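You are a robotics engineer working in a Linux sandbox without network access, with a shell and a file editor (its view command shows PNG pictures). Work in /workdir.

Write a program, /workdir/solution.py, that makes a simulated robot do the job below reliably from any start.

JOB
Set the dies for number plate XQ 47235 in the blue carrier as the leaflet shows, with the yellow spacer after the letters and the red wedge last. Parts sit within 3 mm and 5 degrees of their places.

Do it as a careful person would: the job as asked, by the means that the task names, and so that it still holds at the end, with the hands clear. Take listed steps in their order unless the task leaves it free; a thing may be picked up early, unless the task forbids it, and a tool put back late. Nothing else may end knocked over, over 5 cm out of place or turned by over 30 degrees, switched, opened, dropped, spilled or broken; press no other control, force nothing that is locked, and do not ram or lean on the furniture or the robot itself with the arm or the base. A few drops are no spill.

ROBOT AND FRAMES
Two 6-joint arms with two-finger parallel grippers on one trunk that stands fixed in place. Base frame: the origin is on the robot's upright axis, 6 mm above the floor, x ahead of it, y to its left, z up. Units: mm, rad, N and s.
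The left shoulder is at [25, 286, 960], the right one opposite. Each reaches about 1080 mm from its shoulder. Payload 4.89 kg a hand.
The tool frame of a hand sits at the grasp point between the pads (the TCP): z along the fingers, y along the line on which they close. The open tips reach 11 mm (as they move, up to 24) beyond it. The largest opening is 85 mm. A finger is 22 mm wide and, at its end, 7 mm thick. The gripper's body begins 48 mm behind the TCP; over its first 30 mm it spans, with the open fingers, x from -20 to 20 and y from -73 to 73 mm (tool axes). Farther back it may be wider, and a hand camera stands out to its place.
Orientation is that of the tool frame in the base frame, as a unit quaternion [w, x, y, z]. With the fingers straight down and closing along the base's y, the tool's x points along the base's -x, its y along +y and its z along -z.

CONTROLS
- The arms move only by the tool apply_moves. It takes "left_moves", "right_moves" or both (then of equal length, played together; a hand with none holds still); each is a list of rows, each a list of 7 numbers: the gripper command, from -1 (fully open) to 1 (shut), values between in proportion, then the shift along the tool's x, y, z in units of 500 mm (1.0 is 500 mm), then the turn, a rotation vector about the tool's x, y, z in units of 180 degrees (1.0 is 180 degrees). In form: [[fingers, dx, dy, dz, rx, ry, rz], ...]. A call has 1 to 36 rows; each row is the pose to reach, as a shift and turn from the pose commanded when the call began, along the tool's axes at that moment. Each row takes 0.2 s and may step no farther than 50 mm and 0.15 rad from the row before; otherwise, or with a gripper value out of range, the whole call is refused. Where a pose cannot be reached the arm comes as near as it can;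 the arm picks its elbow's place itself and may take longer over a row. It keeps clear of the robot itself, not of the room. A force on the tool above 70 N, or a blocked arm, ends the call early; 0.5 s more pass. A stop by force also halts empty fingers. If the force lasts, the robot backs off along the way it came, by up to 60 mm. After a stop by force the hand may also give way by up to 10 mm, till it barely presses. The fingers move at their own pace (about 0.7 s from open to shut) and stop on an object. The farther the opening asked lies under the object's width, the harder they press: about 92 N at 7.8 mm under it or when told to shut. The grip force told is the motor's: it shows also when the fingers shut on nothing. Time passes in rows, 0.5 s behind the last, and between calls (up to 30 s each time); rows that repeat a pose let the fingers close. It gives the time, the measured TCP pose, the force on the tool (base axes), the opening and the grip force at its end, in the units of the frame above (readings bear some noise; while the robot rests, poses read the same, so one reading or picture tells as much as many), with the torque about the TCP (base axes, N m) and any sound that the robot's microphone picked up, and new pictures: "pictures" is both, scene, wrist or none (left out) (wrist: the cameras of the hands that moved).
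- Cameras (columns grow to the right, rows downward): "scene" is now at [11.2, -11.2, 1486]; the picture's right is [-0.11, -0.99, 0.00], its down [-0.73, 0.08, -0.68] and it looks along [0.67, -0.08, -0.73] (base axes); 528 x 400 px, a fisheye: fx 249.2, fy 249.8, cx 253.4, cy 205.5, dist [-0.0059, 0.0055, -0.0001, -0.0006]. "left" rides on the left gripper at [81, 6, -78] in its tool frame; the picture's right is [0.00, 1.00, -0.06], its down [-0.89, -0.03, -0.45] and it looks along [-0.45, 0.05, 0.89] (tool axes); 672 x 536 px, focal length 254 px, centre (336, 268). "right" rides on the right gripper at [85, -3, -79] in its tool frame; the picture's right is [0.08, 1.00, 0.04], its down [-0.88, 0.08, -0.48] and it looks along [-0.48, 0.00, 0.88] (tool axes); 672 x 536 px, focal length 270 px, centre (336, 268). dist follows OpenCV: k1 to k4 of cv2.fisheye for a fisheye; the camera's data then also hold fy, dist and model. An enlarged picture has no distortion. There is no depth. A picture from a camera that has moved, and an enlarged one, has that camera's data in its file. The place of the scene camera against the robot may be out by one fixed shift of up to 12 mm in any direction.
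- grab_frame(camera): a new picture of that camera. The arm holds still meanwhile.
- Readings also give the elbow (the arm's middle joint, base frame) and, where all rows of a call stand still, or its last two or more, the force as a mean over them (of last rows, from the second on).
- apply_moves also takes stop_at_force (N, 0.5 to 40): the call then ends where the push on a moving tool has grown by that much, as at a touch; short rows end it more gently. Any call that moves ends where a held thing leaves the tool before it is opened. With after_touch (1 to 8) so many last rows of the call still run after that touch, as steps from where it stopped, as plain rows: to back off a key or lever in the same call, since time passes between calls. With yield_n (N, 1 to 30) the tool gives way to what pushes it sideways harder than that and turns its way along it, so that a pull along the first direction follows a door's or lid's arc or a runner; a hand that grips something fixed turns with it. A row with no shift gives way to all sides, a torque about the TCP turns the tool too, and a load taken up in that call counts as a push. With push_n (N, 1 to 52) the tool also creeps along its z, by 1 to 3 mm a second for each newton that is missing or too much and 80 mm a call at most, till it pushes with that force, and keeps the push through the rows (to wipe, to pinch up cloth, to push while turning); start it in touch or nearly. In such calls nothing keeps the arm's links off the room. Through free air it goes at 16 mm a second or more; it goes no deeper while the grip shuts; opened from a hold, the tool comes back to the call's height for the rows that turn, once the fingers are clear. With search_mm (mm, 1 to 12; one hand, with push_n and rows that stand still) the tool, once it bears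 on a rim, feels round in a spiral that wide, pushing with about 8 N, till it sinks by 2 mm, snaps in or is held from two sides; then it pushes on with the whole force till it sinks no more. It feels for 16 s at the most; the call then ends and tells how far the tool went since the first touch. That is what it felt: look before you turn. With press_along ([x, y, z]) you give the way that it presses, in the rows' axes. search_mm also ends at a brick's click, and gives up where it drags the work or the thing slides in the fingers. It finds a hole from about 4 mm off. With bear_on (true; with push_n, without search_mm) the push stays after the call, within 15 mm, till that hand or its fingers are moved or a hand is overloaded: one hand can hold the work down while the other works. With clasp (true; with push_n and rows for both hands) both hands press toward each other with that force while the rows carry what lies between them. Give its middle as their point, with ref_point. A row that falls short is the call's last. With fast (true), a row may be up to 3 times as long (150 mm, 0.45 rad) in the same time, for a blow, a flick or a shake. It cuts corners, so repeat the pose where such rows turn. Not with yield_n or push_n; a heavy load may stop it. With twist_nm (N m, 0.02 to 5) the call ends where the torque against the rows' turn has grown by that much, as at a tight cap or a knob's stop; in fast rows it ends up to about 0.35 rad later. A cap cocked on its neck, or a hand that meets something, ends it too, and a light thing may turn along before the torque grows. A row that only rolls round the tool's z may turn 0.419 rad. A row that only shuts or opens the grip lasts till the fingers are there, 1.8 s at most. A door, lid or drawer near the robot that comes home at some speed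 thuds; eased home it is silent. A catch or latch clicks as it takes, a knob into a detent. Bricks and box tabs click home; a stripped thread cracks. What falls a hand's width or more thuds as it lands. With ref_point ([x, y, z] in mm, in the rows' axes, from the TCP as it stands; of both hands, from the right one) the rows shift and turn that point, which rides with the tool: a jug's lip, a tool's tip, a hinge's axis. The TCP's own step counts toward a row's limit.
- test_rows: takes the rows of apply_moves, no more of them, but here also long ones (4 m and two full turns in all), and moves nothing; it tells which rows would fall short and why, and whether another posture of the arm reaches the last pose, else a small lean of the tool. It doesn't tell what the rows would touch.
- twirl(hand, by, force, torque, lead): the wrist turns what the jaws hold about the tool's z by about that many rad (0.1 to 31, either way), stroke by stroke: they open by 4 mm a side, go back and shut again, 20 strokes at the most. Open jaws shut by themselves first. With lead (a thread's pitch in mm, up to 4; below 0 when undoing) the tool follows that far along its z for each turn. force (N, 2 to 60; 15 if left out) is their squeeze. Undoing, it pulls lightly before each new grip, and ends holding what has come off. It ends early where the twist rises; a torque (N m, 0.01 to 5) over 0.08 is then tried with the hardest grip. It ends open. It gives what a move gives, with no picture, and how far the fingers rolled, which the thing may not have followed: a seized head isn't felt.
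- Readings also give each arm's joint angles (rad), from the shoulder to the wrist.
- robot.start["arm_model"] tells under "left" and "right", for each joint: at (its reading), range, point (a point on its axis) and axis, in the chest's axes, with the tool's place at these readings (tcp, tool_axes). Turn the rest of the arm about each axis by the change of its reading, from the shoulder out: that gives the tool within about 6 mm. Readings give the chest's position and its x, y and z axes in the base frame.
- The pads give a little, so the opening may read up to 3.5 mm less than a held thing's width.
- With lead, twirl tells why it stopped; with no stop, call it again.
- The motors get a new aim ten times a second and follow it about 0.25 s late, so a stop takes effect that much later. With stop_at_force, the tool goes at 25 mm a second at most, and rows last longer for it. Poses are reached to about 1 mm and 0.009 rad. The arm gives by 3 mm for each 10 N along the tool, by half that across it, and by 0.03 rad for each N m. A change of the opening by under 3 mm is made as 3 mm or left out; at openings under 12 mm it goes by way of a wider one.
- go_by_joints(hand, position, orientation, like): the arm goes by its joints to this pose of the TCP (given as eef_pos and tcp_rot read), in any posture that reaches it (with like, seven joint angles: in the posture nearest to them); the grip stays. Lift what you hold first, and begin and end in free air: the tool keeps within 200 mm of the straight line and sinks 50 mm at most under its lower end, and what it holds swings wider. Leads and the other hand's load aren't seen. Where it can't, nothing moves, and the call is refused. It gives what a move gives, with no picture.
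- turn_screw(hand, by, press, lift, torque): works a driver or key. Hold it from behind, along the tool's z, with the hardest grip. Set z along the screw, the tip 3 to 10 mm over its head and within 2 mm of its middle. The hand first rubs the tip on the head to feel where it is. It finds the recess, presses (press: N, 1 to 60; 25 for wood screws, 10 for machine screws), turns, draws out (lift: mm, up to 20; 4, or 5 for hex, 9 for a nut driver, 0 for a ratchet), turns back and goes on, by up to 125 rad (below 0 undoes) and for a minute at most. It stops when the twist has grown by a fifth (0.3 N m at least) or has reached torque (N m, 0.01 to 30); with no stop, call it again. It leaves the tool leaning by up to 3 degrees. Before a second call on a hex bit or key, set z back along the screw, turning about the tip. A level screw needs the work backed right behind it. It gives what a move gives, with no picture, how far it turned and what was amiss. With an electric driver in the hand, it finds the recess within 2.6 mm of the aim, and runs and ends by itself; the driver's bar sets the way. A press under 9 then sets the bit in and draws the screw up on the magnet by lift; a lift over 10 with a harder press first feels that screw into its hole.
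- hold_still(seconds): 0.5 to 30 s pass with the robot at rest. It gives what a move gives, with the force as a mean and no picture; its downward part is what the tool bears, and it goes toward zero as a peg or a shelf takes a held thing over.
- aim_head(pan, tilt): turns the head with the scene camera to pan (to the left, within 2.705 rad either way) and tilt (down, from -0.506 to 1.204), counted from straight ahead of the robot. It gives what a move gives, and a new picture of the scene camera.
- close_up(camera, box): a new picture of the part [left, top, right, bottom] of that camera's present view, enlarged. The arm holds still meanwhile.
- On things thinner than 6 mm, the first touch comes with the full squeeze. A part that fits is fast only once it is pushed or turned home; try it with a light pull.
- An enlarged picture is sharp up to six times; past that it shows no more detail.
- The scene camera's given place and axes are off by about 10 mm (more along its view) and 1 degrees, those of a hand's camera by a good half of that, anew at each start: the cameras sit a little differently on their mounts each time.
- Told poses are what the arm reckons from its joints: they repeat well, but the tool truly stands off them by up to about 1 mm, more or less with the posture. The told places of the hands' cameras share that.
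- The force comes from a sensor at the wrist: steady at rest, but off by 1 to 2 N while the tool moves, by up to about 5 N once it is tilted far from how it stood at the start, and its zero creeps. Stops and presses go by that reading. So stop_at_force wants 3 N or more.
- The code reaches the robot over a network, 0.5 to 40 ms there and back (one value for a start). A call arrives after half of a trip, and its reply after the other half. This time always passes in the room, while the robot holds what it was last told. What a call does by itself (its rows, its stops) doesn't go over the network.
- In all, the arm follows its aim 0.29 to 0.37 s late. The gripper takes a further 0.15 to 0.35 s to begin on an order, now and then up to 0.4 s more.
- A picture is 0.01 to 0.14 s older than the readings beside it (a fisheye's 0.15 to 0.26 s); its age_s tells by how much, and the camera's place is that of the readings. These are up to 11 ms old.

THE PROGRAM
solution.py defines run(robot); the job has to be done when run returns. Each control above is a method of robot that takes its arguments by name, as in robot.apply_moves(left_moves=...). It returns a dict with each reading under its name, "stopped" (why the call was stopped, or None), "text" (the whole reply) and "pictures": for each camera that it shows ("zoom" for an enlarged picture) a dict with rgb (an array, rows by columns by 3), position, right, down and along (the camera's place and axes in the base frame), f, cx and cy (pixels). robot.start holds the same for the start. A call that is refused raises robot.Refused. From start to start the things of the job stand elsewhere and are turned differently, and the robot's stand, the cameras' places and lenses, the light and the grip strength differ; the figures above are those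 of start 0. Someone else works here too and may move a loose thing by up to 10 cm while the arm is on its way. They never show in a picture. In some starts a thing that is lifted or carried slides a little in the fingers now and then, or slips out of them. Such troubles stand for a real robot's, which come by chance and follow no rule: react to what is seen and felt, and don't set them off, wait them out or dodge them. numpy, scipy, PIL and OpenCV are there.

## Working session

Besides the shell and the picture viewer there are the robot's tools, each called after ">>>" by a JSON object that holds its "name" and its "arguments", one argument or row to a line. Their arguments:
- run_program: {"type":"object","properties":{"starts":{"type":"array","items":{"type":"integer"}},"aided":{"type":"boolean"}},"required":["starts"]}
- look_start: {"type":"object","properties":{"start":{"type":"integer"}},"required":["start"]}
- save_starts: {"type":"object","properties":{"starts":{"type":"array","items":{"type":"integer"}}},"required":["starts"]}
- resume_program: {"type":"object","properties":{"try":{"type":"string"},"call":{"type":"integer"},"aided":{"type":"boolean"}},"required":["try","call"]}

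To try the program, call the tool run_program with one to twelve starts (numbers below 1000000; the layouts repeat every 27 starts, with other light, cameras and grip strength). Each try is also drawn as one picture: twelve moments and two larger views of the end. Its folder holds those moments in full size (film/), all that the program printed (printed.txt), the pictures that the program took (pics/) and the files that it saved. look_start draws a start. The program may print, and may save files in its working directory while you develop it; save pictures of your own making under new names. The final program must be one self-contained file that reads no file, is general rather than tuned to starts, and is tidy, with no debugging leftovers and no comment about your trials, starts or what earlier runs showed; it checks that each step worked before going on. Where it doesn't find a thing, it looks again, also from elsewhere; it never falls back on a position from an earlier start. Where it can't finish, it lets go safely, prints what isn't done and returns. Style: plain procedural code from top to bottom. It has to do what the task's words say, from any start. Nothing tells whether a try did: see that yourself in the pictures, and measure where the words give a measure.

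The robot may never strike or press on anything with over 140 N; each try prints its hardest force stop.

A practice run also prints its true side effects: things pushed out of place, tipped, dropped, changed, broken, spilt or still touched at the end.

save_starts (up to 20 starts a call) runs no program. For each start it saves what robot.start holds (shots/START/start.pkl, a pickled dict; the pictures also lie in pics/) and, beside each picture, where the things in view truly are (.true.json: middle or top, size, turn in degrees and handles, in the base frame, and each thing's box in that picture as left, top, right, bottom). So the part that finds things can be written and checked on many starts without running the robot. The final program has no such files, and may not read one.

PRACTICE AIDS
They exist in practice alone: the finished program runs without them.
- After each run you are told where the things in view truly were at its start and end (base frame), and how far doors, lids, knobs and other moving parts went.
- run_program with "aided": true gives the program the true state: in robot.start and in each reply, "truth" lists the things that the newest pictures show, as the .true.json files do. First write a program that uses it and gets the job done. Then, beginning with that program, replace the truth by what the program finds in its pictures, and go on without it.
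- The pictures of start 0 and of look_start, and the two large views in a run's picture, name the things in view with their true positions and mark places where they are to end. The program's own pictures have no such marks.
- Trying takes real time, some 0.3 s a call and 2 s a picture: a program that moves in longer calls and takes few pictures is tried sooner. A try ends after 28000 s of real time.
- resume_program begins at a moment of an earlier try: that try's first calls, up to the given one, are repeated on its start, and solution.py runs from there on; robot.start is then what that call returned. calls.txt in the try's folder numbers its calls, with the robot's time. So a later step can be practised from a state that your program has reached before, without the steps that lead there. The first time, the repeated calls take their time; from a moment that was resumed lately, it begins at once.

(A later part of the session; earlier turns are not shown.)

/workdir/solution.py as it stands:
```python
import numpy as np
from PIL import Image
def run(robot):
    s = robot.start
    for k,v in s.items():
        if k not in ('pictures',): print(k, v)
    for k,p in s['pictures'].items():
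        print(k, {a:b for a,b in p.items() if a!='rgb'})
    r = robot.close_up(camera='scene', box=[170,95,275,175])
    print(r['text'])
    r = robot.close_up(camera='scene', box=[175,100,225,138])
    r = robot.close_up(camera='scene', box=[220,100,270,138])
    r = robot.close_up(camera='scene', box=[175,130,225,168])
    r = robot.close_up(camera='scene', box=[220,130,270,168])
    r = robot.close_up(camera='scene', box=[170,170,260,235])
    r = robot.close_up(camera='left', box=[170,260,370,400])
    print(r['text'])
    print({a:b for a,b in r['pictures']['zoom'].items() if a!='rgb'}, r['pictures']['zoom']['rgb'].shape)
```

View /workdir/runs/003_start3/pics/000_left.png

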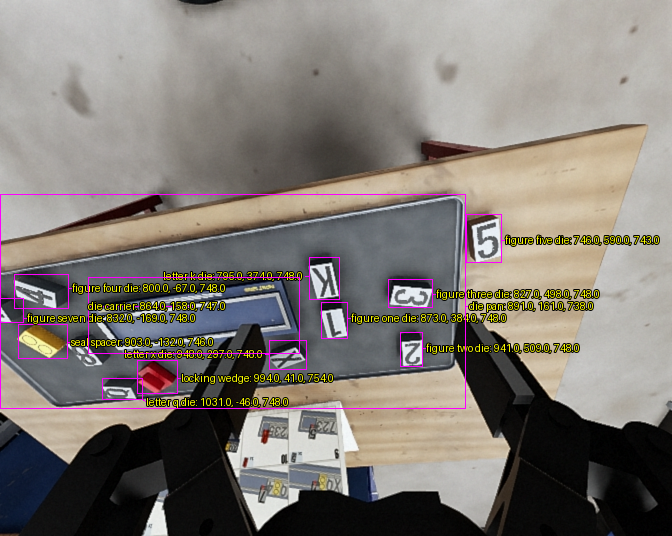

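```bash
cd /workdir; python3 - <<'EOF'
import json,pickle,numpy as np
# positions relative to carrier
for s in range(20):
    T={}
    for c in ('scene','left','right'):
        for t in json.load(open(f'shots/{s}/pics/000_{c}.true.json'))['things']: T[t['name']]=t
    c=T.get('die carrier')
    if not c: continue
    a=np.radians(c['yaw']);u=np.array([np.cos(a),np.sin(a)]);v=np.array([-u[1],u[0]])
    print(s,c['centre'],c['yaw'],' '.join(f"{n.split()[1][:4]}({(np.array(t['centre'][:2])-c['centre'][:2])@u:.0f},{(np.array(t['centre'][:2])-c['centre'][:2])@v:.0f})" for n,t in T.items() if n!='die carrier'))
st=pickle.load(open('shots/0/start.pkl','rb'))
print(st.keys()); print(st['arm_model'])
EOF
```

```text
0 [764.0, 70.0, 749.0] -83.0 x(236,-80) q(-53,107) spac(237,124) four(-296,119) seve(-312,17) two(444,-97) thre(334,96) five(51,112) wedg(451,52) k(-220,-43) one(-220,40) pan(1,29)
1 [875.0, -153.0, 746.0] -96.0 x(-122,-94) q(-290,-4) spac(-196,110) four(333,-86) seve(249,124) two(350,38) thre(111,85) five(-288,125) wedg(447,86) k(-218,-44) one(-217,40) pan(-0,30)
2 [812.0, -82.0, 749.0] -91.0 x(254,-27) q(-82,96) spac(263,44) four(-364,-7) seve(-433,61) two(429,9) thre(46,85) five(-245,132) wedg(107,98) k(-211,-40) eigh(211,36) one(-211,39)
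3 [864.0, 158.0, 747.0] -83.0 x(-128,100) q(223,141) spac(293,3) four(216,-91) seve(321,-72) two(-339,119) thre(-342,5) five(-443,-64) wedg(132,115) k(-223,-42) one(-223,36) pan(0,27)
4 [794.0, 64.0, 749.0] -93.0 x(153,-100) q(-298,110) spac(-338,-94) four(340,29) seve(108,97) two(198,127) thre(-347,74) five(355,115) wedg(-335,-17) eigh(220,37) k(-220,-41) pan(1,28)
5 [806.0, 5.0, 750.0] -86.0 x(441,81) q(-352,-41) spac(181,101) four(-124,120) seve(232,-95) two(-307,35) thre(-334,145) five(16,116) wedg(351,84) k(-217,-44) eigh(216,39) one(-217,40) pan(0,30)
7 [765.0, 100.0, 758.0] -85.0 x(-281,-77) q(-338,19) spac(314,-80) four(-162,142) seve(44,129) two(469,-94) thre(-293,73) five(161,92) wedg(497,159) k(-220,-44) one(-219,40) pan(1,30)
8 [791.0, -37.0, 763.0] -87.0 x(318,112) q(-346,137) spac(-328,-79) four(-317,14) seve(284,62) two(330,4) thre(-453,192) five(260,-72) wedg(23,116) k(-219,-41) one(-219,38) eigh(218,38)
10 [821.0, 147.0, 757.0] -87.0 x(342,-82) q(-435,-38) spac(-279,84) four(-299,-22) seve(18,102) two(181,116) thre(128,-92) five(260,114) wedg(-357,65) eigh(211,36) k(-210,-41) one(-210,39)
11 [776.0, 42.0, 752.0] -87.0 x(-228,105) q(343,-73) spac(118,101) four(433,-84) seve(-364,0) two(213,-75) thre(-128,124) five(-18,120) wedg(343,135) eigh(217,37) k(-217,-42) pan(-1,28)
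12 [792.0, 19.0, 760.0] -86.0 x(116,-105) q(-298,-72) spac(-364,28) four(466,-57) seve(86,104) two(-279,66) thre(-109,120) five(324,108) wedg(229,112) k(-222,-41) one(-222,39) pan(-0,27) eigh(222,36)
13 [763.0, -37.0, 746.0] -96.0 x(324,-87) q(-44,-97) spac(-203,126) four(81,135) seve(171,-102) two(-350,12) thre(146,98) five(281,-2) wedg(-307,114) k(-223,-44) one(-223,37) pan(-0,29) eigh(222,39)
14 [801.0, -33.0, 756.0] -85.0 x(346,97) q(-38,-98) spac(275,-61) four(359,-16) seve(-363,-53) two(-152,112) thre(-230,126) five(-466,149) wedg(193,116) k(-222,-43) one(-222,37) eigh(222,38) pan(0,28)
15 [847.0, 60.0, 764.0] -88.0 x(-34,-101) q(83,102) spac(295,65) four(-338,-28) seve(347,-80) two(474,-17) thre(-186,128) five(252,-63) wedg(-352,124) k(-226,-43) one(-225,39) eigh(224,38)
16 [848.0, -54.0, 759.0] -86.0 x(189,100) q(-471,22) spac(230,-85) four(359,66) seve(327,-84) two(375,-103) thre(-356,48) five(-268,97) wedg(-69,111) k(-220,-44) one(-220,38) eigh(220,39) pan(0,29)
17 [808.0, -22.0, 751.0] -94.0 x(29,-81) q(74,100) spac(-358,100) four(-265,128) seve(-103,-89) two(348,65) thre(268,-2) five(217,-95) wedg(-86,102) k(-216,-42) eigh(215,36)
18 [820.0, 106.0, 747.0] -87.0 x(306,-7) q(339,109) spac(272,112) four(-71,108) seve(-218,121) two(81,107) thre(-476,165) five(372,-59) wedg(-361,100) k(-213,-45) one(-212,40)
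19 [771.0, 23.0, 764.0] -84.0 x(-299,86) q(20,117) spac(277,47) four(-285,-87) seve(-186,138) two(340,100) thre(-446,88) five(244,-52) wedg(255,116) k(-223,-42) one(-222,40) eigh(222,37)
dict_keys(['stopped', 'text', 'time', 'left_eef_pos', 'left_tcp_rot', 'left_force', 'left_moment', 'left_gripper_width', 'left_finger_force', 'left_joint angles', 'left_elbow', 'right_eef_pos', 'right_tcp_rot', 'right_force', 'right_moment', 'right_gripper_width', 'right_finger_force', 'right_joint angles', 'right_elbow', 'chest position', 'chest axes', 'head pan, tilt', 'pictures', 'arm_model'])
{'left': {'at': [0.25499, 0.10664, 0.0, 1.66941, 1.77657, 1.5708, 0.25482], 'range': [[-2.96706, 2.96706], [-1.65806, 1.95477], [0.0, 0.0], [0.03491, 2.86234], [-1.15192, 4.76475], [-2.96706, 2.96706], [-3.05433, 3.05433]], 'point': [[60.0, 420.0, 0.0], [25.2, 286.5, 0.0], [25.2, 286.5, 0.0], [102.0, 401.8, 422.6], [473.4, 305.0, 342.7], [441.3, 182.1, 342.7], [538.1, 156.9, 242.7]], 'axis': [[0.0, 0.0, -1.0], [0.2522, 0.9677, 0.0], [0.0, 0.0, 0.0], [0.2522, 0.9677, 0.0], [-0.2522, -0.9677, 0.0], [0.9677, -0.2522, 0.0004], [-0.0004, 0.0001, 1.0]], 'slides': [False, False, False, False, False, False, False], 'tcp': [538.2, 156.9, 100.7], 'tool_axes': [[-1.0, 0.0001, -0.0004], [0.0001, 1.0, -0.0001], [0.0004, -0.0001, -1.0]]}, 'right': {'at': [-0.08552, 0.02897, 0.0, 1.7106, 1.74027, 1.57027, -0.08657], 'range': [[-2.96706, 2.96706], [-1.65806, 1.95477], [0.0, 0.0], [0.03491, 2.86234], [-1.15192, 4.76475], [-2.96706, 2.96706], [-3.05433, 3.05433]], 'point': [[60.0, -420.0, 0.0], [71.8, -282.5, 0.0], [71.8, -282.5, 0.0], [72.8, -414.1, 424.8], [457.9, -447.1, 359.0], [468.7, -320.6, 359.0], [568.4, -329.1, 259.1]], 'axis': [[0.0, 0.0, 1.0], [0.0855, 0.9963, 0.0], [0.0, 0.0, 0.0], [0.0855, 0.9963, 0.0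], [-0.0855, -0.9963, 0.0], [-0.9963, 0.0855, -0.0008], [0.0009, 0.0005, -1.0]], 'slides': [False, False, False, False, False, False, False], 'tcp': [568.6, -329.0, 117.0], 'tool_axes': [[-1.0, -0.001, -0.0009], [-0.001, 1.0, 0.0005], [0.0009, 0.0005, -1.0]]}}
```

```bash
mkdir -p /workdir/dev; cd /workdir; cat > dev/lib0.py <<'EOF'
import numpy as np, cv2, pickle
from scipy.spatial.transform import Rotation as Rot
def Rq(q): return Rot.from_quat([q[1],q[2],q[3],q[0]]).as_matrix()
def Rz(a): return Rot.from_rotvec([0,0,a]).as_matrix()
def Ry(a): return Rot.from_rotvec([0,a,0]).as_matrix()
def Rx(a): return Rot.from_rotvec([a,0,0]).as_matrix()
DOWN=np.diag([-1.,1,-1])
def tool(yaw,tilt=0): return Rz(yaw)@Ry(-tilt)@DOWN   # tilt>0: fingers point away from the camera side
S={}
def pose(h): return np.array(S['r'][h+'_eef_pos'],float),Rq(S['r'][h+'_tcp_rot'])
def go(h,p,R,g=-1,step=45,**kw):
    p0,R0=pose(h)
    d=R0.T@(np.array(p,float)-p0); w=Rot.from_matrix(R0.T@R).as_rotvec()
    n=int(max(1,np.ceil(np.linalg.norm(d)/step),np.ceil(np.linalg.norm(w)/0.14)))
    rows=[[g,*(d*k/n/500),*(w*k/n/np.pi)] for k in range(1,n+1)]
    if 'stop_at_force' not in kw: rows+= [rows[-1]]
    r=S['robot'].apply_moves(**{h+'_moves':[[float(x) for x in q] for q in rows]},**kw); S['r']=r
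    p1,R1=pose(h)
    print('go',h,np.round(p,1),'err',np.round(p1-p,1),np.round(np.degrees(Rot.from_matrix(R1@R.T).as_rotvec()),2),'stop',r['stopped'],'F',r[h+'_force'],'w',r[h+'_gripper_width'],r[h+'_finger_force'],'t',r['time'])
    return r
def proj(c,P):
    d=np.asarray(P,float)-c['position']
    return np.stack([c['cx']+c['f']*(d@c['right'])/(d@c['along']),c['cy']+c['f']*(d@c['down'])/(d@c['along'])],-1)
def zoom(h,P,half_mm,c=None):
    c=c or S['robot'].grab_frame(camera=h)['pictures'][h]
    u,v=proj(c,P); s=max(half_mm*c['f']/((np.array(P)-c['position'])@c['along']),44)
    b=[u-s*1.254,v-s,u+s*1.254,v+s]
    b=[int(max(0,b[0])),int(max(0,b[1])),int(min(672,b[2])),int(min(536,b[3]))]
    r=S['robot'].close_up(camera=h,box=b)
    return r['pictures']['zoom']
EOF
cat dev/lib0.py - > solution.py <<'EOF'
def run(robot):
    S['robot']=robot;S['r']=robot.start
    T={t['name']:t for t in robot.start['truth']}
    c=np.array(T['die carrier']['centre']); a=np.radians(T['die carrier']['yaw']); u=np.array([np.cos(a),np.sin(a),0]); v=np.array([-u[1],u[0],0])
    print(robot.test_rows(left_moves=[[-1,-1.2,0,0.5,0,0,0]])['text'])
    # leaflet
    r=go('left',[830,90,1000],tool(0.1,0.6),pictures='wrist')
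    print(r['text'])
    cam=r['pictures']['left']
    for b in ([200,150,470,380],[230,180,340,268],[330,180,440,268],[230,260,340,348],[330,260,440,348]):
        robot.close_up(camera='left',box=b)
    r=go('left',c+[60,0,150],tool(0.1,0),pictures='wrist'); cam=r['pictures']['left']
    zoom('left',c,150,cam); zoom('left',c-110*u,50,cam); zoom('left',c+110*u,50,cam)
    go('left',[600,300,1000],tool(0,0))
    w=np.array(T['locking wedge']['centre'])
    for yaw in (0,-1.2,1.2):
        r=go('right',w+[0,0,80],tool(yaw,0),pictures='wrist'); zoom('right',w,40,r['pictures']['right'])
    r=go('right',w+[-30,0,70],tool(0,0.5),pictures='wrist'); zoom('right',w,40,r['pictures']['right'])
    w=np.array(T['letter x die']['centre'])
    r=go('right',w+[80,0,80],tool(0,0),pictures='wrist'); zoom('right',w,40,r['pictures']['right'])
    r=go('right',w+[-30,0,70],tool(0,0.3),pictures='wrist'); zoom('right',w,40,r['pictures']['right'])
EOF
```

```text
(no output)
```

>>> {"name": "run_program", "arguments": {
  "starts": [0],
  "aided": true
}}

```text
start 0: the program ran to its end; ended at 25 s after 24 calls; force stops 0; side effects: none; picture: runs/004_start0/film.png
truly, at the start (base frame, mm): letter x die middle [713.0, -174.0, 750.0], turned -95.0 degrees; letter q die middle [864.0, 136.0, 750.0], turned 142.0 degrees; seal spacer middle [916.0, -150.0, 748.0], turned 158.0 degrees; figure four die middle [846.0, 378.0, 750.0], turned -141.0 degrees; figure seven die middle [743.0, 382.0, 750.0], turned 44.0 degrees; figure two die middle [722.0, -382.0, 745.0], turned -68.0 degrees; figure three die middle [900.0, -250.0, 750.0], turned 111.0 degrees; figure five die middle [881.0, 33.0, 750.0], turned -114.0 degrees; locking wedge middle [871.0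, -371.0, 751.0], turned -131.0 degrees; letter k die middle [695.0, 283.0, 750.0], turned -83.0 degrees; die carrier middle [764.0, 70.0, 749.0], turned -83.0 degrees; figure one die middle [777.0, 293.0, 750.0], turned -83.0 degrees; die pan middle [793.0, 73.0, 741.0], turned -83.0 degrees
truly, at the end (base frame, mm): letter x die middle [713.0, -174.0, 750.0], turned -95.0 degrees; letter q die middle [864.0, 136.0, 750.0], turned 142.0 degrees; seal spacer middle [916.0, -150.0, 748.0], turned 158.0 degrees; figure four die middle [846.0, 378.0, 750.0], turned -141.0 degrees; figure seven die middle [743.0, 382.0, 750.0], turned 44.0 degrees; figure two die middle [722.0, -382.0, 745.0], turned -68.0 degrees; figure three die middle [900.0, -250.0, 750.0], turned 111.0 degrees; figure five die middle [881.0, 33.0, 750.0], turned -114.0 degrees; locking wedge middle [871.0, -371.0, 751.0], turned -131.0 degrees; figure eight die middle [827.0, -144.0, 750.0], turned -83.0 degrees; die carrier middle [764.0, 70.0, 749.0], turned -83.0 degrees; letter k die middle [695.0, 283.0, 750.0], turned -83.0 degrees; die pan middle [793.0, 73.0, 741.0], turned -83.0 degrees; figure one die middle [777.0, 293.0, 750.0], turned -83.0 degrees; die leaflet middle [1097.0, -3.0, 867.0], turned -87.0 degrees
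left hand would fall short: row 1 (row 1: joint 3 at its end (1 is at the shoulder); short by 226.0 mm and 0.0 rad; no clear posture reaches the last pose from here)
go left [ 830   90 1000] err [-0.5  0.2 -0.5] [0.09 0.02 0.18] stop None F [0.1, 2.1, -0.5] w 85.2 0.1 t 2.4
time: 2.4
left_eef_pos: [829.5, 90.2, 999.5]
left_tcp_rot: [0.295, -0.049, 0.954, 0.016]
left_force: [0.1, 2.1, -0.5]
left_moment: [-0.24, -0.05, -0.17]
left_gripper_width: 85.2
left_finger_force: 0.1
left_joint angles: [0.311, 0.661, 0.0, 1.299, 2.52, 1.801, 0.346]
left_elbow: [307.0, 333.0, 1295.2]
right_eef_pos: [568.5, -329.3, 1077.1]
right_tcp_rot: [0.001, 0.0, 1.0, 0.0]
right_force: [-0.4, 0.8, -0.2]
right_moment: [-0.12, -0.06, 0.01]
right_gripper_width: 85.2
right_finger_force: 0.0
right_joint angles: [-0.086, 0.028, 0.0, 1.71, 1.74, 1.571, -0.087]
right_elbow: [73.1, -414.1, 1385.1]
left joints allow a turn about the tool's z of: [3.316, -2.618]
chest position: [0.0, -0.0, 960.2]
chest axes: [[1.0, -0.0001, 0.0001], [0.0001, 1.0, 0.0], [-0.0001, 0.0, 1.0]]
head pan, tilt: [-0.115, 0.824]
go left [824.  70. 899.] err [ 0.  -0.4  0.9] [-0.11 -0.01 -0.23] stop None F [0.1, -0.2, 0.9] w 85.2 0.1 t 4.5
go left [ 600  300 1000] err [-0.3 -0.3 -0.6] [0.11 0.   0.23] stop None F [0.4, -0.9, 0.4] w 85.2 0.1 t 7.2
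go right [ 871. -371.  831.] err [-0.3  0.   0.1] [0.   0.   0.11] stop None F [-0.3, 1.2, -0.2] w 85.2 0.0 t 9.9
go right [ 871. -371.  831.] err [ 0.1 -0.2  0.3] [ 0.    0.   -0.21] stop None F [-0.6, 0.8, -0.1] w 85.2 0.0 t 12.6
go right [ 871. -371.  831.] err [ 0.  -0.3 -0.3] [0.09 0.06 0.06] stop None F [0.1, 1.3, -1.0] w 85.2 0.0 t 17.2
go right [ 841. -371.  821.] err [0.  0.6 0.4] [ 0.11 -0.06  0.03] stop None F [3.6, 1.8, 1.2] w 85.2 0.1 t 20.1
go right [ 793. -174.  830.] err [ 0.  -0.2 -0.9] [-0.34 -0.23 -0.11] stop None F [0.9, 0.2, -0.5] w 85.2 0.2 t 22.1
go right [ 683. -174.  820.] err [ 1.   0.4 -0.1] [ 0.24  0.28 -0.08] stop None F [1.9, 1.1, 0.9] w 85.2 0.1 t 24.6
```

```bash
cd /workdir; ls runs/004_start0/pics/*.png; cat > dev/mont.py <<'EOF'
import sys,numpy as np,cv2
# usage: mont.py out cols scale files...
out,cols,sc=sys.argv[1],int(sys.argv[2]),float(sys.argv[3])
ims=[cv2.imread(f) for f in sys.argv[4:]]
H=max(i.shape[0] for i in ims);W=max(i.shape[1] for i in ims)
t=[]
for f,i in zip(sys.argv[4:],ims):
    c=np.zeros((H,W,3),np.uint8);c[:i.shape[0],:i.shape[1]]=i
    c=cv2.resize(c,None,fx=sc,fy=sc,interpolation=cv2.INTER_AREA if sc<1 else cv2.INTER_CUBIC)
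    cv2.putText(c,f.split('/')[-1][:-4],(3,14),0,0.5,(0,255,255),1);t.append(c)
while len(t)%cols:t.append(t[0]*0)
cv2.imwrite(out,np.vstack([np.hstack(t[k:k+cols]) for k in range(0,len(t),cols)]))
EOF
cd runs/004_start0/pics; f=($(ls *.png)); python3 /workdir/dev/mont.py /workdir/pics/m1.png 2 1 ${f[@]:3:4};python3 /workdir/dev/mont.py /workdir/pics/m2.png 2 1 ${f[@]:7:2} ${f[@]:10:3};
```

```text
runs/004_start0/pics/000_left.png
runs/004_start0/pics/000_right.png
runs/004_start0/pics/000_scene.png
runs/004_start0/pics/002_left.png
runs/004_start0/pics/003_zoom.png
runs/004_start0/pics/004_zoom.png
runs/004_start0/pics/005_zoom.png
runs/004_start0/pics/006_zoom.png
runs/004_start0/pics/007_zoom.png
runs/004_start0/pics/008_left.png
runs/004_start0/pics/009_zoom.png
runs/004_start0/pics/010_zoom.png
runs/004_start0/pics/011_zoom.png
runs/004_start0/pics/014_right.png
runs/004_start0/pics/015_zoom.png
runs/004_start0/pics/016_right.png
runs/004_start0/pics/018_zoom.png
runs/004_start0/pics/019_right.png
runs/004_start0/pics/020_zoom.png
runs/004_start0/pics/021_right.png
runs/004_start0/pics/023_zoom.png
runs/004_start0/pics/024_right.png
runs/004_start0/pics/025_zoom.png
runs/004_start0/pics/026_right.png
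runs/004_start0/pics/027_zoom.png
```

View /workdir/pics/m1.png

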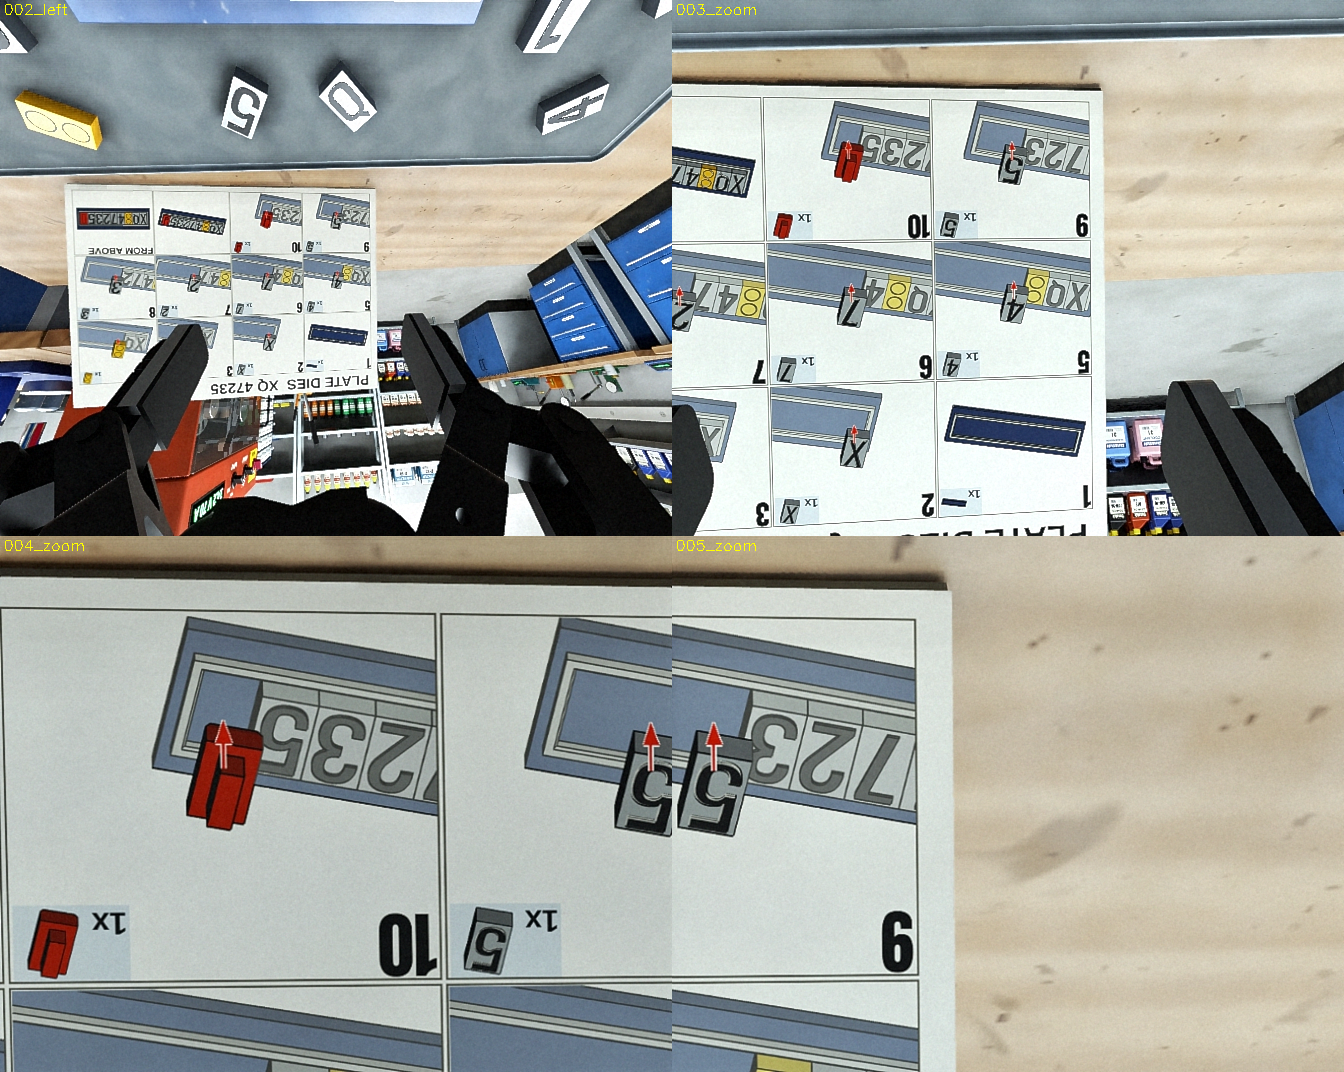

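View /workdir/pics/m2.png

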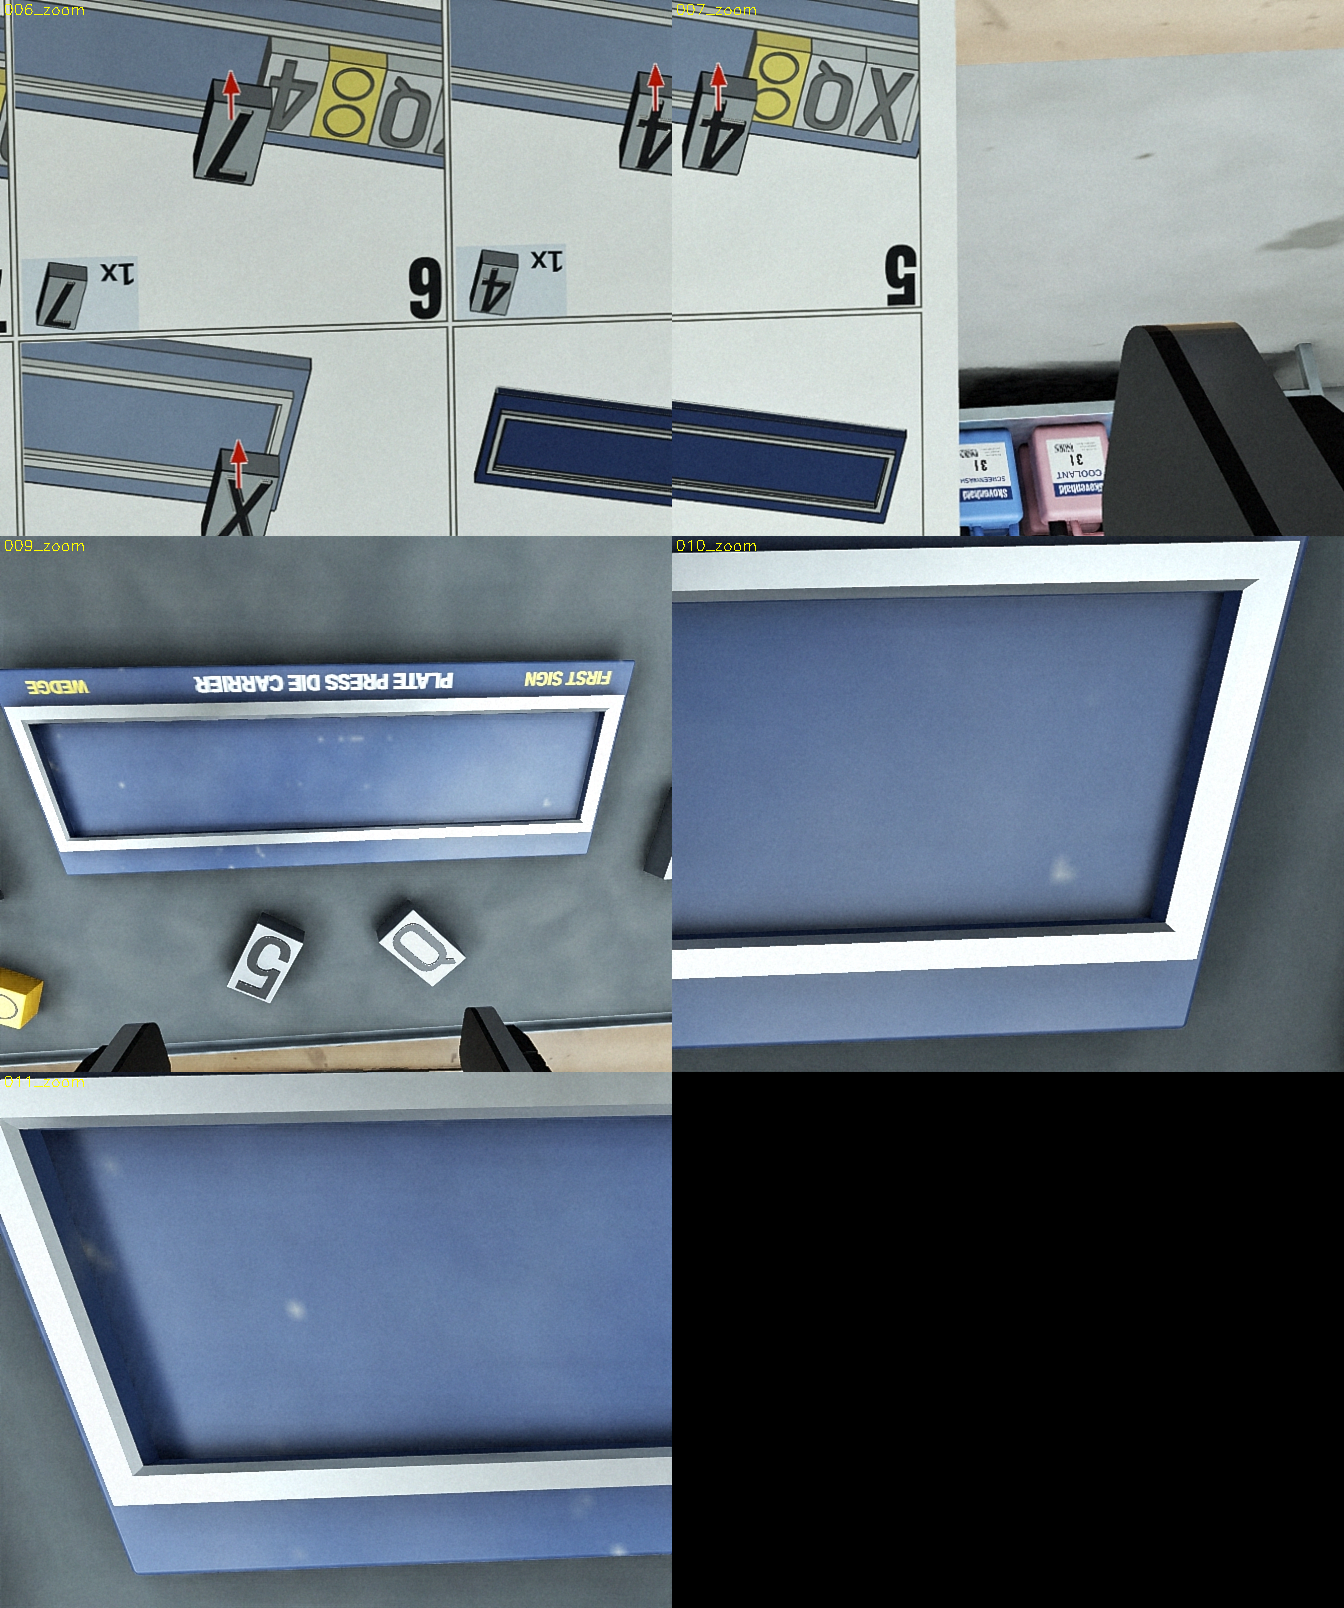

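```bash
cd /workdir/runs/004_start0/pics; python3 /workdir/dev/mont.py /workdir/pics/m1.png 3 0.8 015_zoom.png 018_zoom.png 020_zoom.png 023_zoom.png 025_zoom.png 027_zoom.png
```

```text
(no output)
```

View /workdir/pics/m1.png

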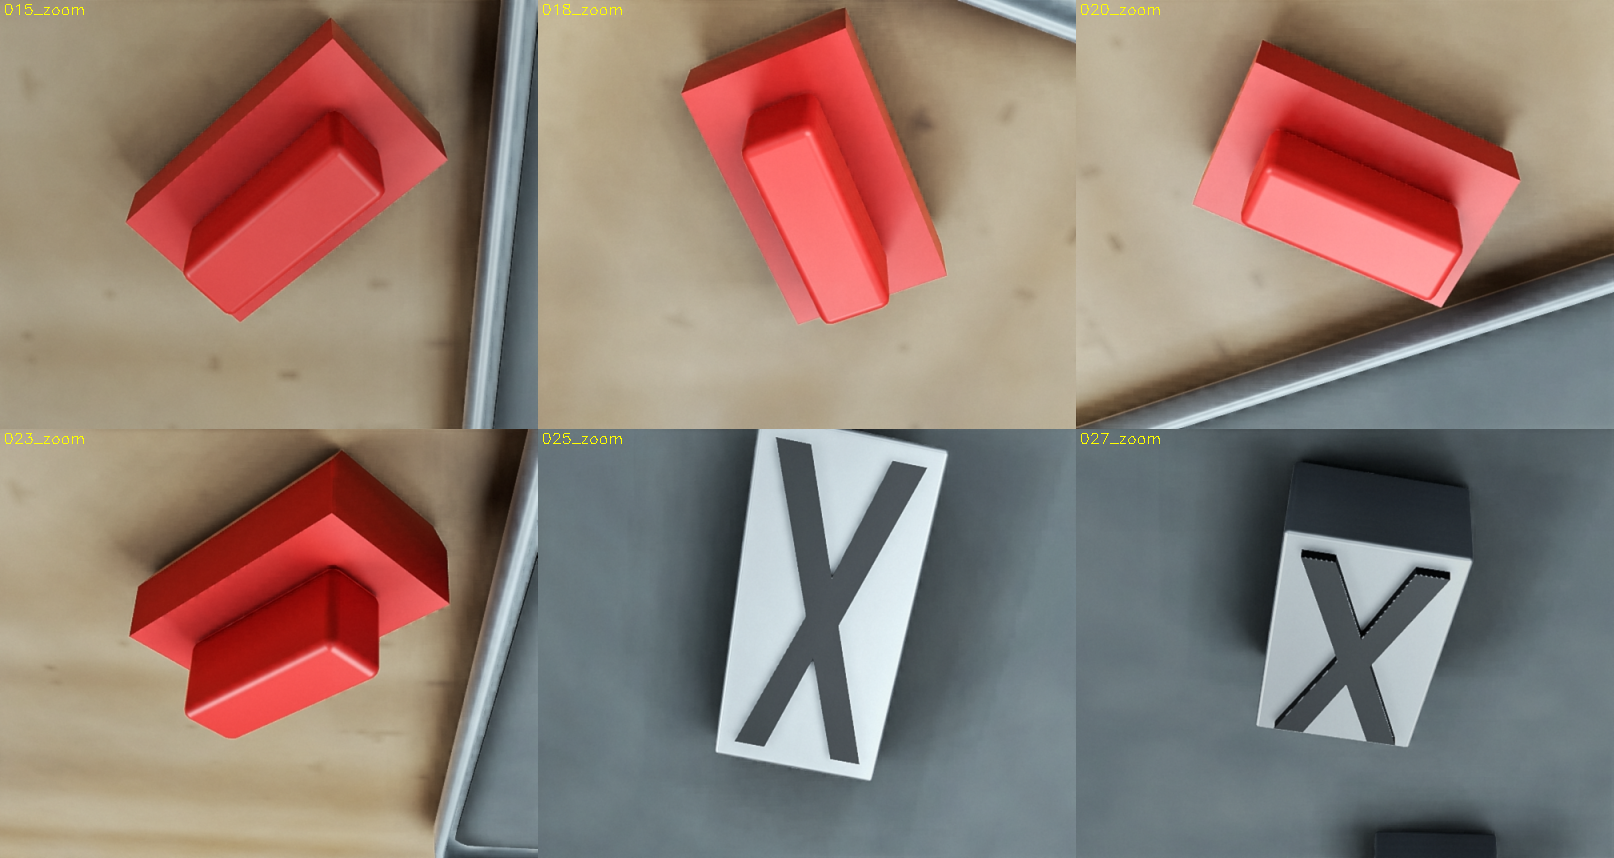

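```bash
cd /workdir; cat dev/lib0.py - > solution.py <<'EOF'
def run(robot):
    S['robot']=robot;S['r']=robot.start
    T={t['name']:t for t in robot.start['truth']}
    T['figure eight die']={'centre':[827,-144,750],'yaw':-83}
    c=np.array(T['die carrier']['centre']); a=np.radians(T['die carrier']['yaw']); u=np.array([np.cos(a),np.sin(a),0]); v=np.array([-u[1],u[0],0])
    D=[]
    def shot(h,name,P,half,cam):
        z=zoom(h,P,half,cam); z.update(hand=h,name=name,pose=pose(h),joints=S['r'][h+'_joint angles']); D.append(z)
    for h,sg,home in (('left',1,[600,400,1000]),('right',-1,[600,-400,1000])):
        for yaw,tilt,off in ((0,0,[40,0,150]),(sg*0.8,0,[0,0,130]),(sg*1.57,0,[0,sg*20,150]),(sg*0.8,0.3,[-30,-sg*10,150]),(0,0.45,[-60,0,120]),(-sg*0.8,0.3,[-30,sg*40,150]),(-sg*1.57,0,[0,-sg*20,150]),(-sg*0.8,0,[0,0,130]),(0,-0.3,[0,0,220]),(0,0,[0,0,60])):
            r=go(h,c+off,tool(yaw,tilt),pictures='wrist'); cam=r['pictures'][h]
            cam.update(hand=h,name='carrier_full',pose=pose(h)); D.append(cam)
            shot(h,'carrier',c-110*u,60,cam); shot(h,'carrier',c+110*u,60,cam)
        names={'left':['figure five die','letter q die','figure one die','letter k die','figure seven die','figure four die'],'right':['figure eight die','seal spacer','letter x die','figure three die','locking wedge','figure two die']}[h]
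        go(h,c+[0,0,120],tool(0,0))
        for n in names:
            w=np.array(T[n]['centre'],float)
            r=go(h,w+[20,0,110],tool(0,-0.0),pictures='wrist') if n in('figure five die','seal spacer','figure three die') else go(h,w+[70,0,110],tool(0,0),pictures='wrist')
            shot(h,n,w+[0,0,10],35,r['pictures'][h])
            r=go(h,w+[0,0,70],tool(-sg*1.3,0),pictures='wrist'); shot(h,n,w+[0,0,5],40,r['pictures'][h])
            r=go(h,w+[-20,0,80],tool(0,0.4),pictures='wrist'); shot(h,n,w+[0,0,5],40,r['pictures'][h])
        go(h,home,tool(0,0))
    pickle.dump(D,open('D.pkl','wb'))
    # touch
    h='left'
    for g,P,yaw in ((1,c-60*u,a),(-0.27,c-60*u,a),(-0.27,c-60*u,a+np.pi/2),(-1,c-60*u,a),(0.2,c-60*u,a),(1,c-60*u-100*v,a+np.pi/2),(-0.27,c-60*u-100*v,a+np.pi/2)):
        # yaw a: tool y along v ; yaw a+pi/2: tool y along u
        go(h,[P[0],P[1],800],tool(yaw,0),g); go(h,[P[0],P[1],800],tool(yaw,0),g)
        r=go(h,[P[0],P[1],745],tool(yaw,0),g,step=2,stop_at_force=4)
        r=robot.hold_still(seconds=0.5); S['r']=r
        print('TOUCH',g,yaw,r['left_eef_pos'],r['left_force'],r['left_gripper_width'])
        go(h,[P[0],P[1],800],tool(yaw,0),g)
EOF
```

```text
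(no output)
```

>>> {"name": "run_program", "arguments": {
  "starts": [0],
  "aided": true
}}

```text
start 0: the program ran to its end; ended at 215 s after 171 calls; force stops 0; side effects: none; picture: runs/005_start0/film.png
truly, at the start (base frame, mm): letter x die middle [713.0, -174.0, 750.0], turned -95.0 degrees; letter q die middle [864.0, 136.0, 750.0], turned 142.0 degrees; seal spacer middle [916.0, -150.0, 748.0], turned 158.0 degrees; figure four die middle [846.0, 378.0, 750.0], turned -141.0 degrees; figure seven die middle [743.0, 382.0, 750.0], turned 44.0 degrees; figure two die middle [722.0, -382.0, 745.0], turned -68.0 degrees; figure three die middle [900.0, -250.0, 750.0], turned 111.0 degrees; figure five die middle [881.0, 33.0, 750.0], turned -114.0 degrees; locking wedge middle [871.0, -371.0, 751.0], turned -131.0 degrees; letter k die middle [695.0, 283.0, 750.0], turned -83.0 degrees; die carrier middle [764.0, 70.0, 749.0], turned -83.0 degrees; figure one die middle [777.0, 293.0, 750.0], turned -83.0 degrees; die pan middle [793.0, 73.0, 741.0], turned -83.0 degrees
truly, at the end (base frame, mm): letter x die middle [713.0, -174.0, 750.0], turned -95.0 degrees; letter q die middle [864.0, 136.0, 750.0], turned 142.0 degrees; seal spacer middle [916.0, -150.0, 748.0], turned 158.0 degrees; figure four die middle [846.0, 378.0, 750.0], turned -141.0 degrees; figure seven die middle [743.0, 382.0, 750.0], turned 44.0 degrees; figure two die middle [722.0, -382.0, 745.0], turned -68.0 degrees; figure three die middle [900.0, -250.0, 750.0], turned 111.0 degrees; figure five die middle [881.0, 33.0, 750.0], turned -114.0 degrees; locking wedge middle [871.0, -371.0, 751.0], turned -131.0 degrees; die carrier middle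 [764.0, 70.0, 749.0], turned -83.0 degrees; die pan middle [793.0, 73.0, 741.0], turned -83.0 degrees; letter k die middle [695.0, 283.0, 750.0], turned -83.0 degrees; figure one die middle [777.0, 293.0, 750.0], turned -83.0 degrees; figure eight die middle [827.0, -144.0, 750.0], turned -83.0 degrees; die leaflet middle [1097.0, -3.0, 867.0], turned -87.0 degrees
.16  0.01 -0.03] stop stopped in row 22 (left hand): the force on the tool changed by as much as was asked; the commanded pose now lies on the row's line, as far along as the tool got F [0.3, -0.1, 1.5] w 84.8 0.6 t 182.7
TOUCH -1 -1.4486232791552935 [756.7, 129.3, 763.7] [0.2, -0.2, 1.0] 84.8
go left [756.7 129.6 800. ] err [-1.   0.  -0.2] [ 0.16  0.01 -0.03] stop None F [0.2, -0.8, 1.0] w 84.8 0.0 t 184.8
go left [756.7 129.6 800. ] err [ 0.3  0.1 -0.1] [-0.33  0.14 -0.03] stop None F [-0.8, -0.8, 1.3] w 34.0 0.1 t 186.6
go left [756.7 129.6 800. ] err [ 0.3 -0.1 -0.1] [ 0.16  0.01 -0.03] stop None F [-0.7, -0.9, 0.8] w 34.0 0.4 t 187.7
go left [756.7 129.6 745. ] err [ 0.3  0.  31.3] [ 0.16  0.01 -0.03] stop stopped in row 15 (left hand): the force on the tool changed by as much as was asked; the commanded pose now lies on the row's line, as far along as the tool got F [0.3, -0.2, 2.1] w 34.0 0.0 t 191.3
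TOUCH 0.2 -1.4486232791552935 [757.0, 129.6, 776.3] [0.3, -0.3, 1.3] 34.0
go left [756.7 129.6 800. ] err [ 0.3  0.1 -0.4] [ 0.16  0.01 -0.03] stop None F [0.7, -0.2, 0.7] w 34.0 0.1 t 193.4
go left [657.4 117.4 800. ] err [-0.2 -0.2  0. ] [-0.46  0.09  0.11] stop None F [0.8, -0.1, 0.4] w 0.0 73.4 t 196.7
go left [657.4 117.4 800. ] err [-0.2 -0.2 -0.1] [0.11 0.01 0.11] stop None F [0.3, -0.3, 0.8] w 0.0 73.2 t 197.8
go left [657.4 117.4 745. ] err [ 0.7 -0.3 18.4] [0.11 0.01 0.11] stop stopped in row 21 (left hand): the force on the tool changed by as much as was asked; the commanded pose now lies on the row's line, as far along as the tool got F [0.2, 0.1, 1.5] w 0.0 73.4 t 202.7
TOUCH 1 0.12217304763960302 [658.1, 117.1, 763.4] [0.2, -0.1, 1.0] 0.0
go left [657.4 117.4 800. ] err [-0.7  0.6 -0.5] [ 0.01 -0.23 -0.35] stop None F [0.5, -0.2, 0.5] w 0.0 73.1 t 204.8
go left [657.4 117.4 800. ] err [-0.  -0.6  0.6] [ 0.01 -0.11  0.22] stop None F [0.3, -0.3, 0.5] w 54.0 0.0 t 206.6
go left [657.4 117.4 800. ] err [ 0.2  0.5 -0.6] [ 0.01 -0.11  0.22] stop None F [0.5, -0.5, 1.0] w 54.0 0.1 t 207.7
go left [657.4 117.4 745. ] err [ 0.2 -0.4 14.5] [ 0.01 -0.11 -0.35] stop stopped in row 23 (left hand): the force on the tool changed by as much as was asked; the commanded pose now lies on the row's line, as far along as the tool got F [0.6, -0.4, 2.1] w 54.0 0.1 t 212.8
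TOUCH -0.27 0.12217304763960302 [657.6, 117.0, 759.5] [0.5, -0.3, 1.4] 54.0
go left [657.4 117.4 800. ] err [-0.5  0.   0.3] [0.1  0.24 0.22] stop None F [0.7, -0.6, 0.3] w 54.0 0.0 t 215.0
```

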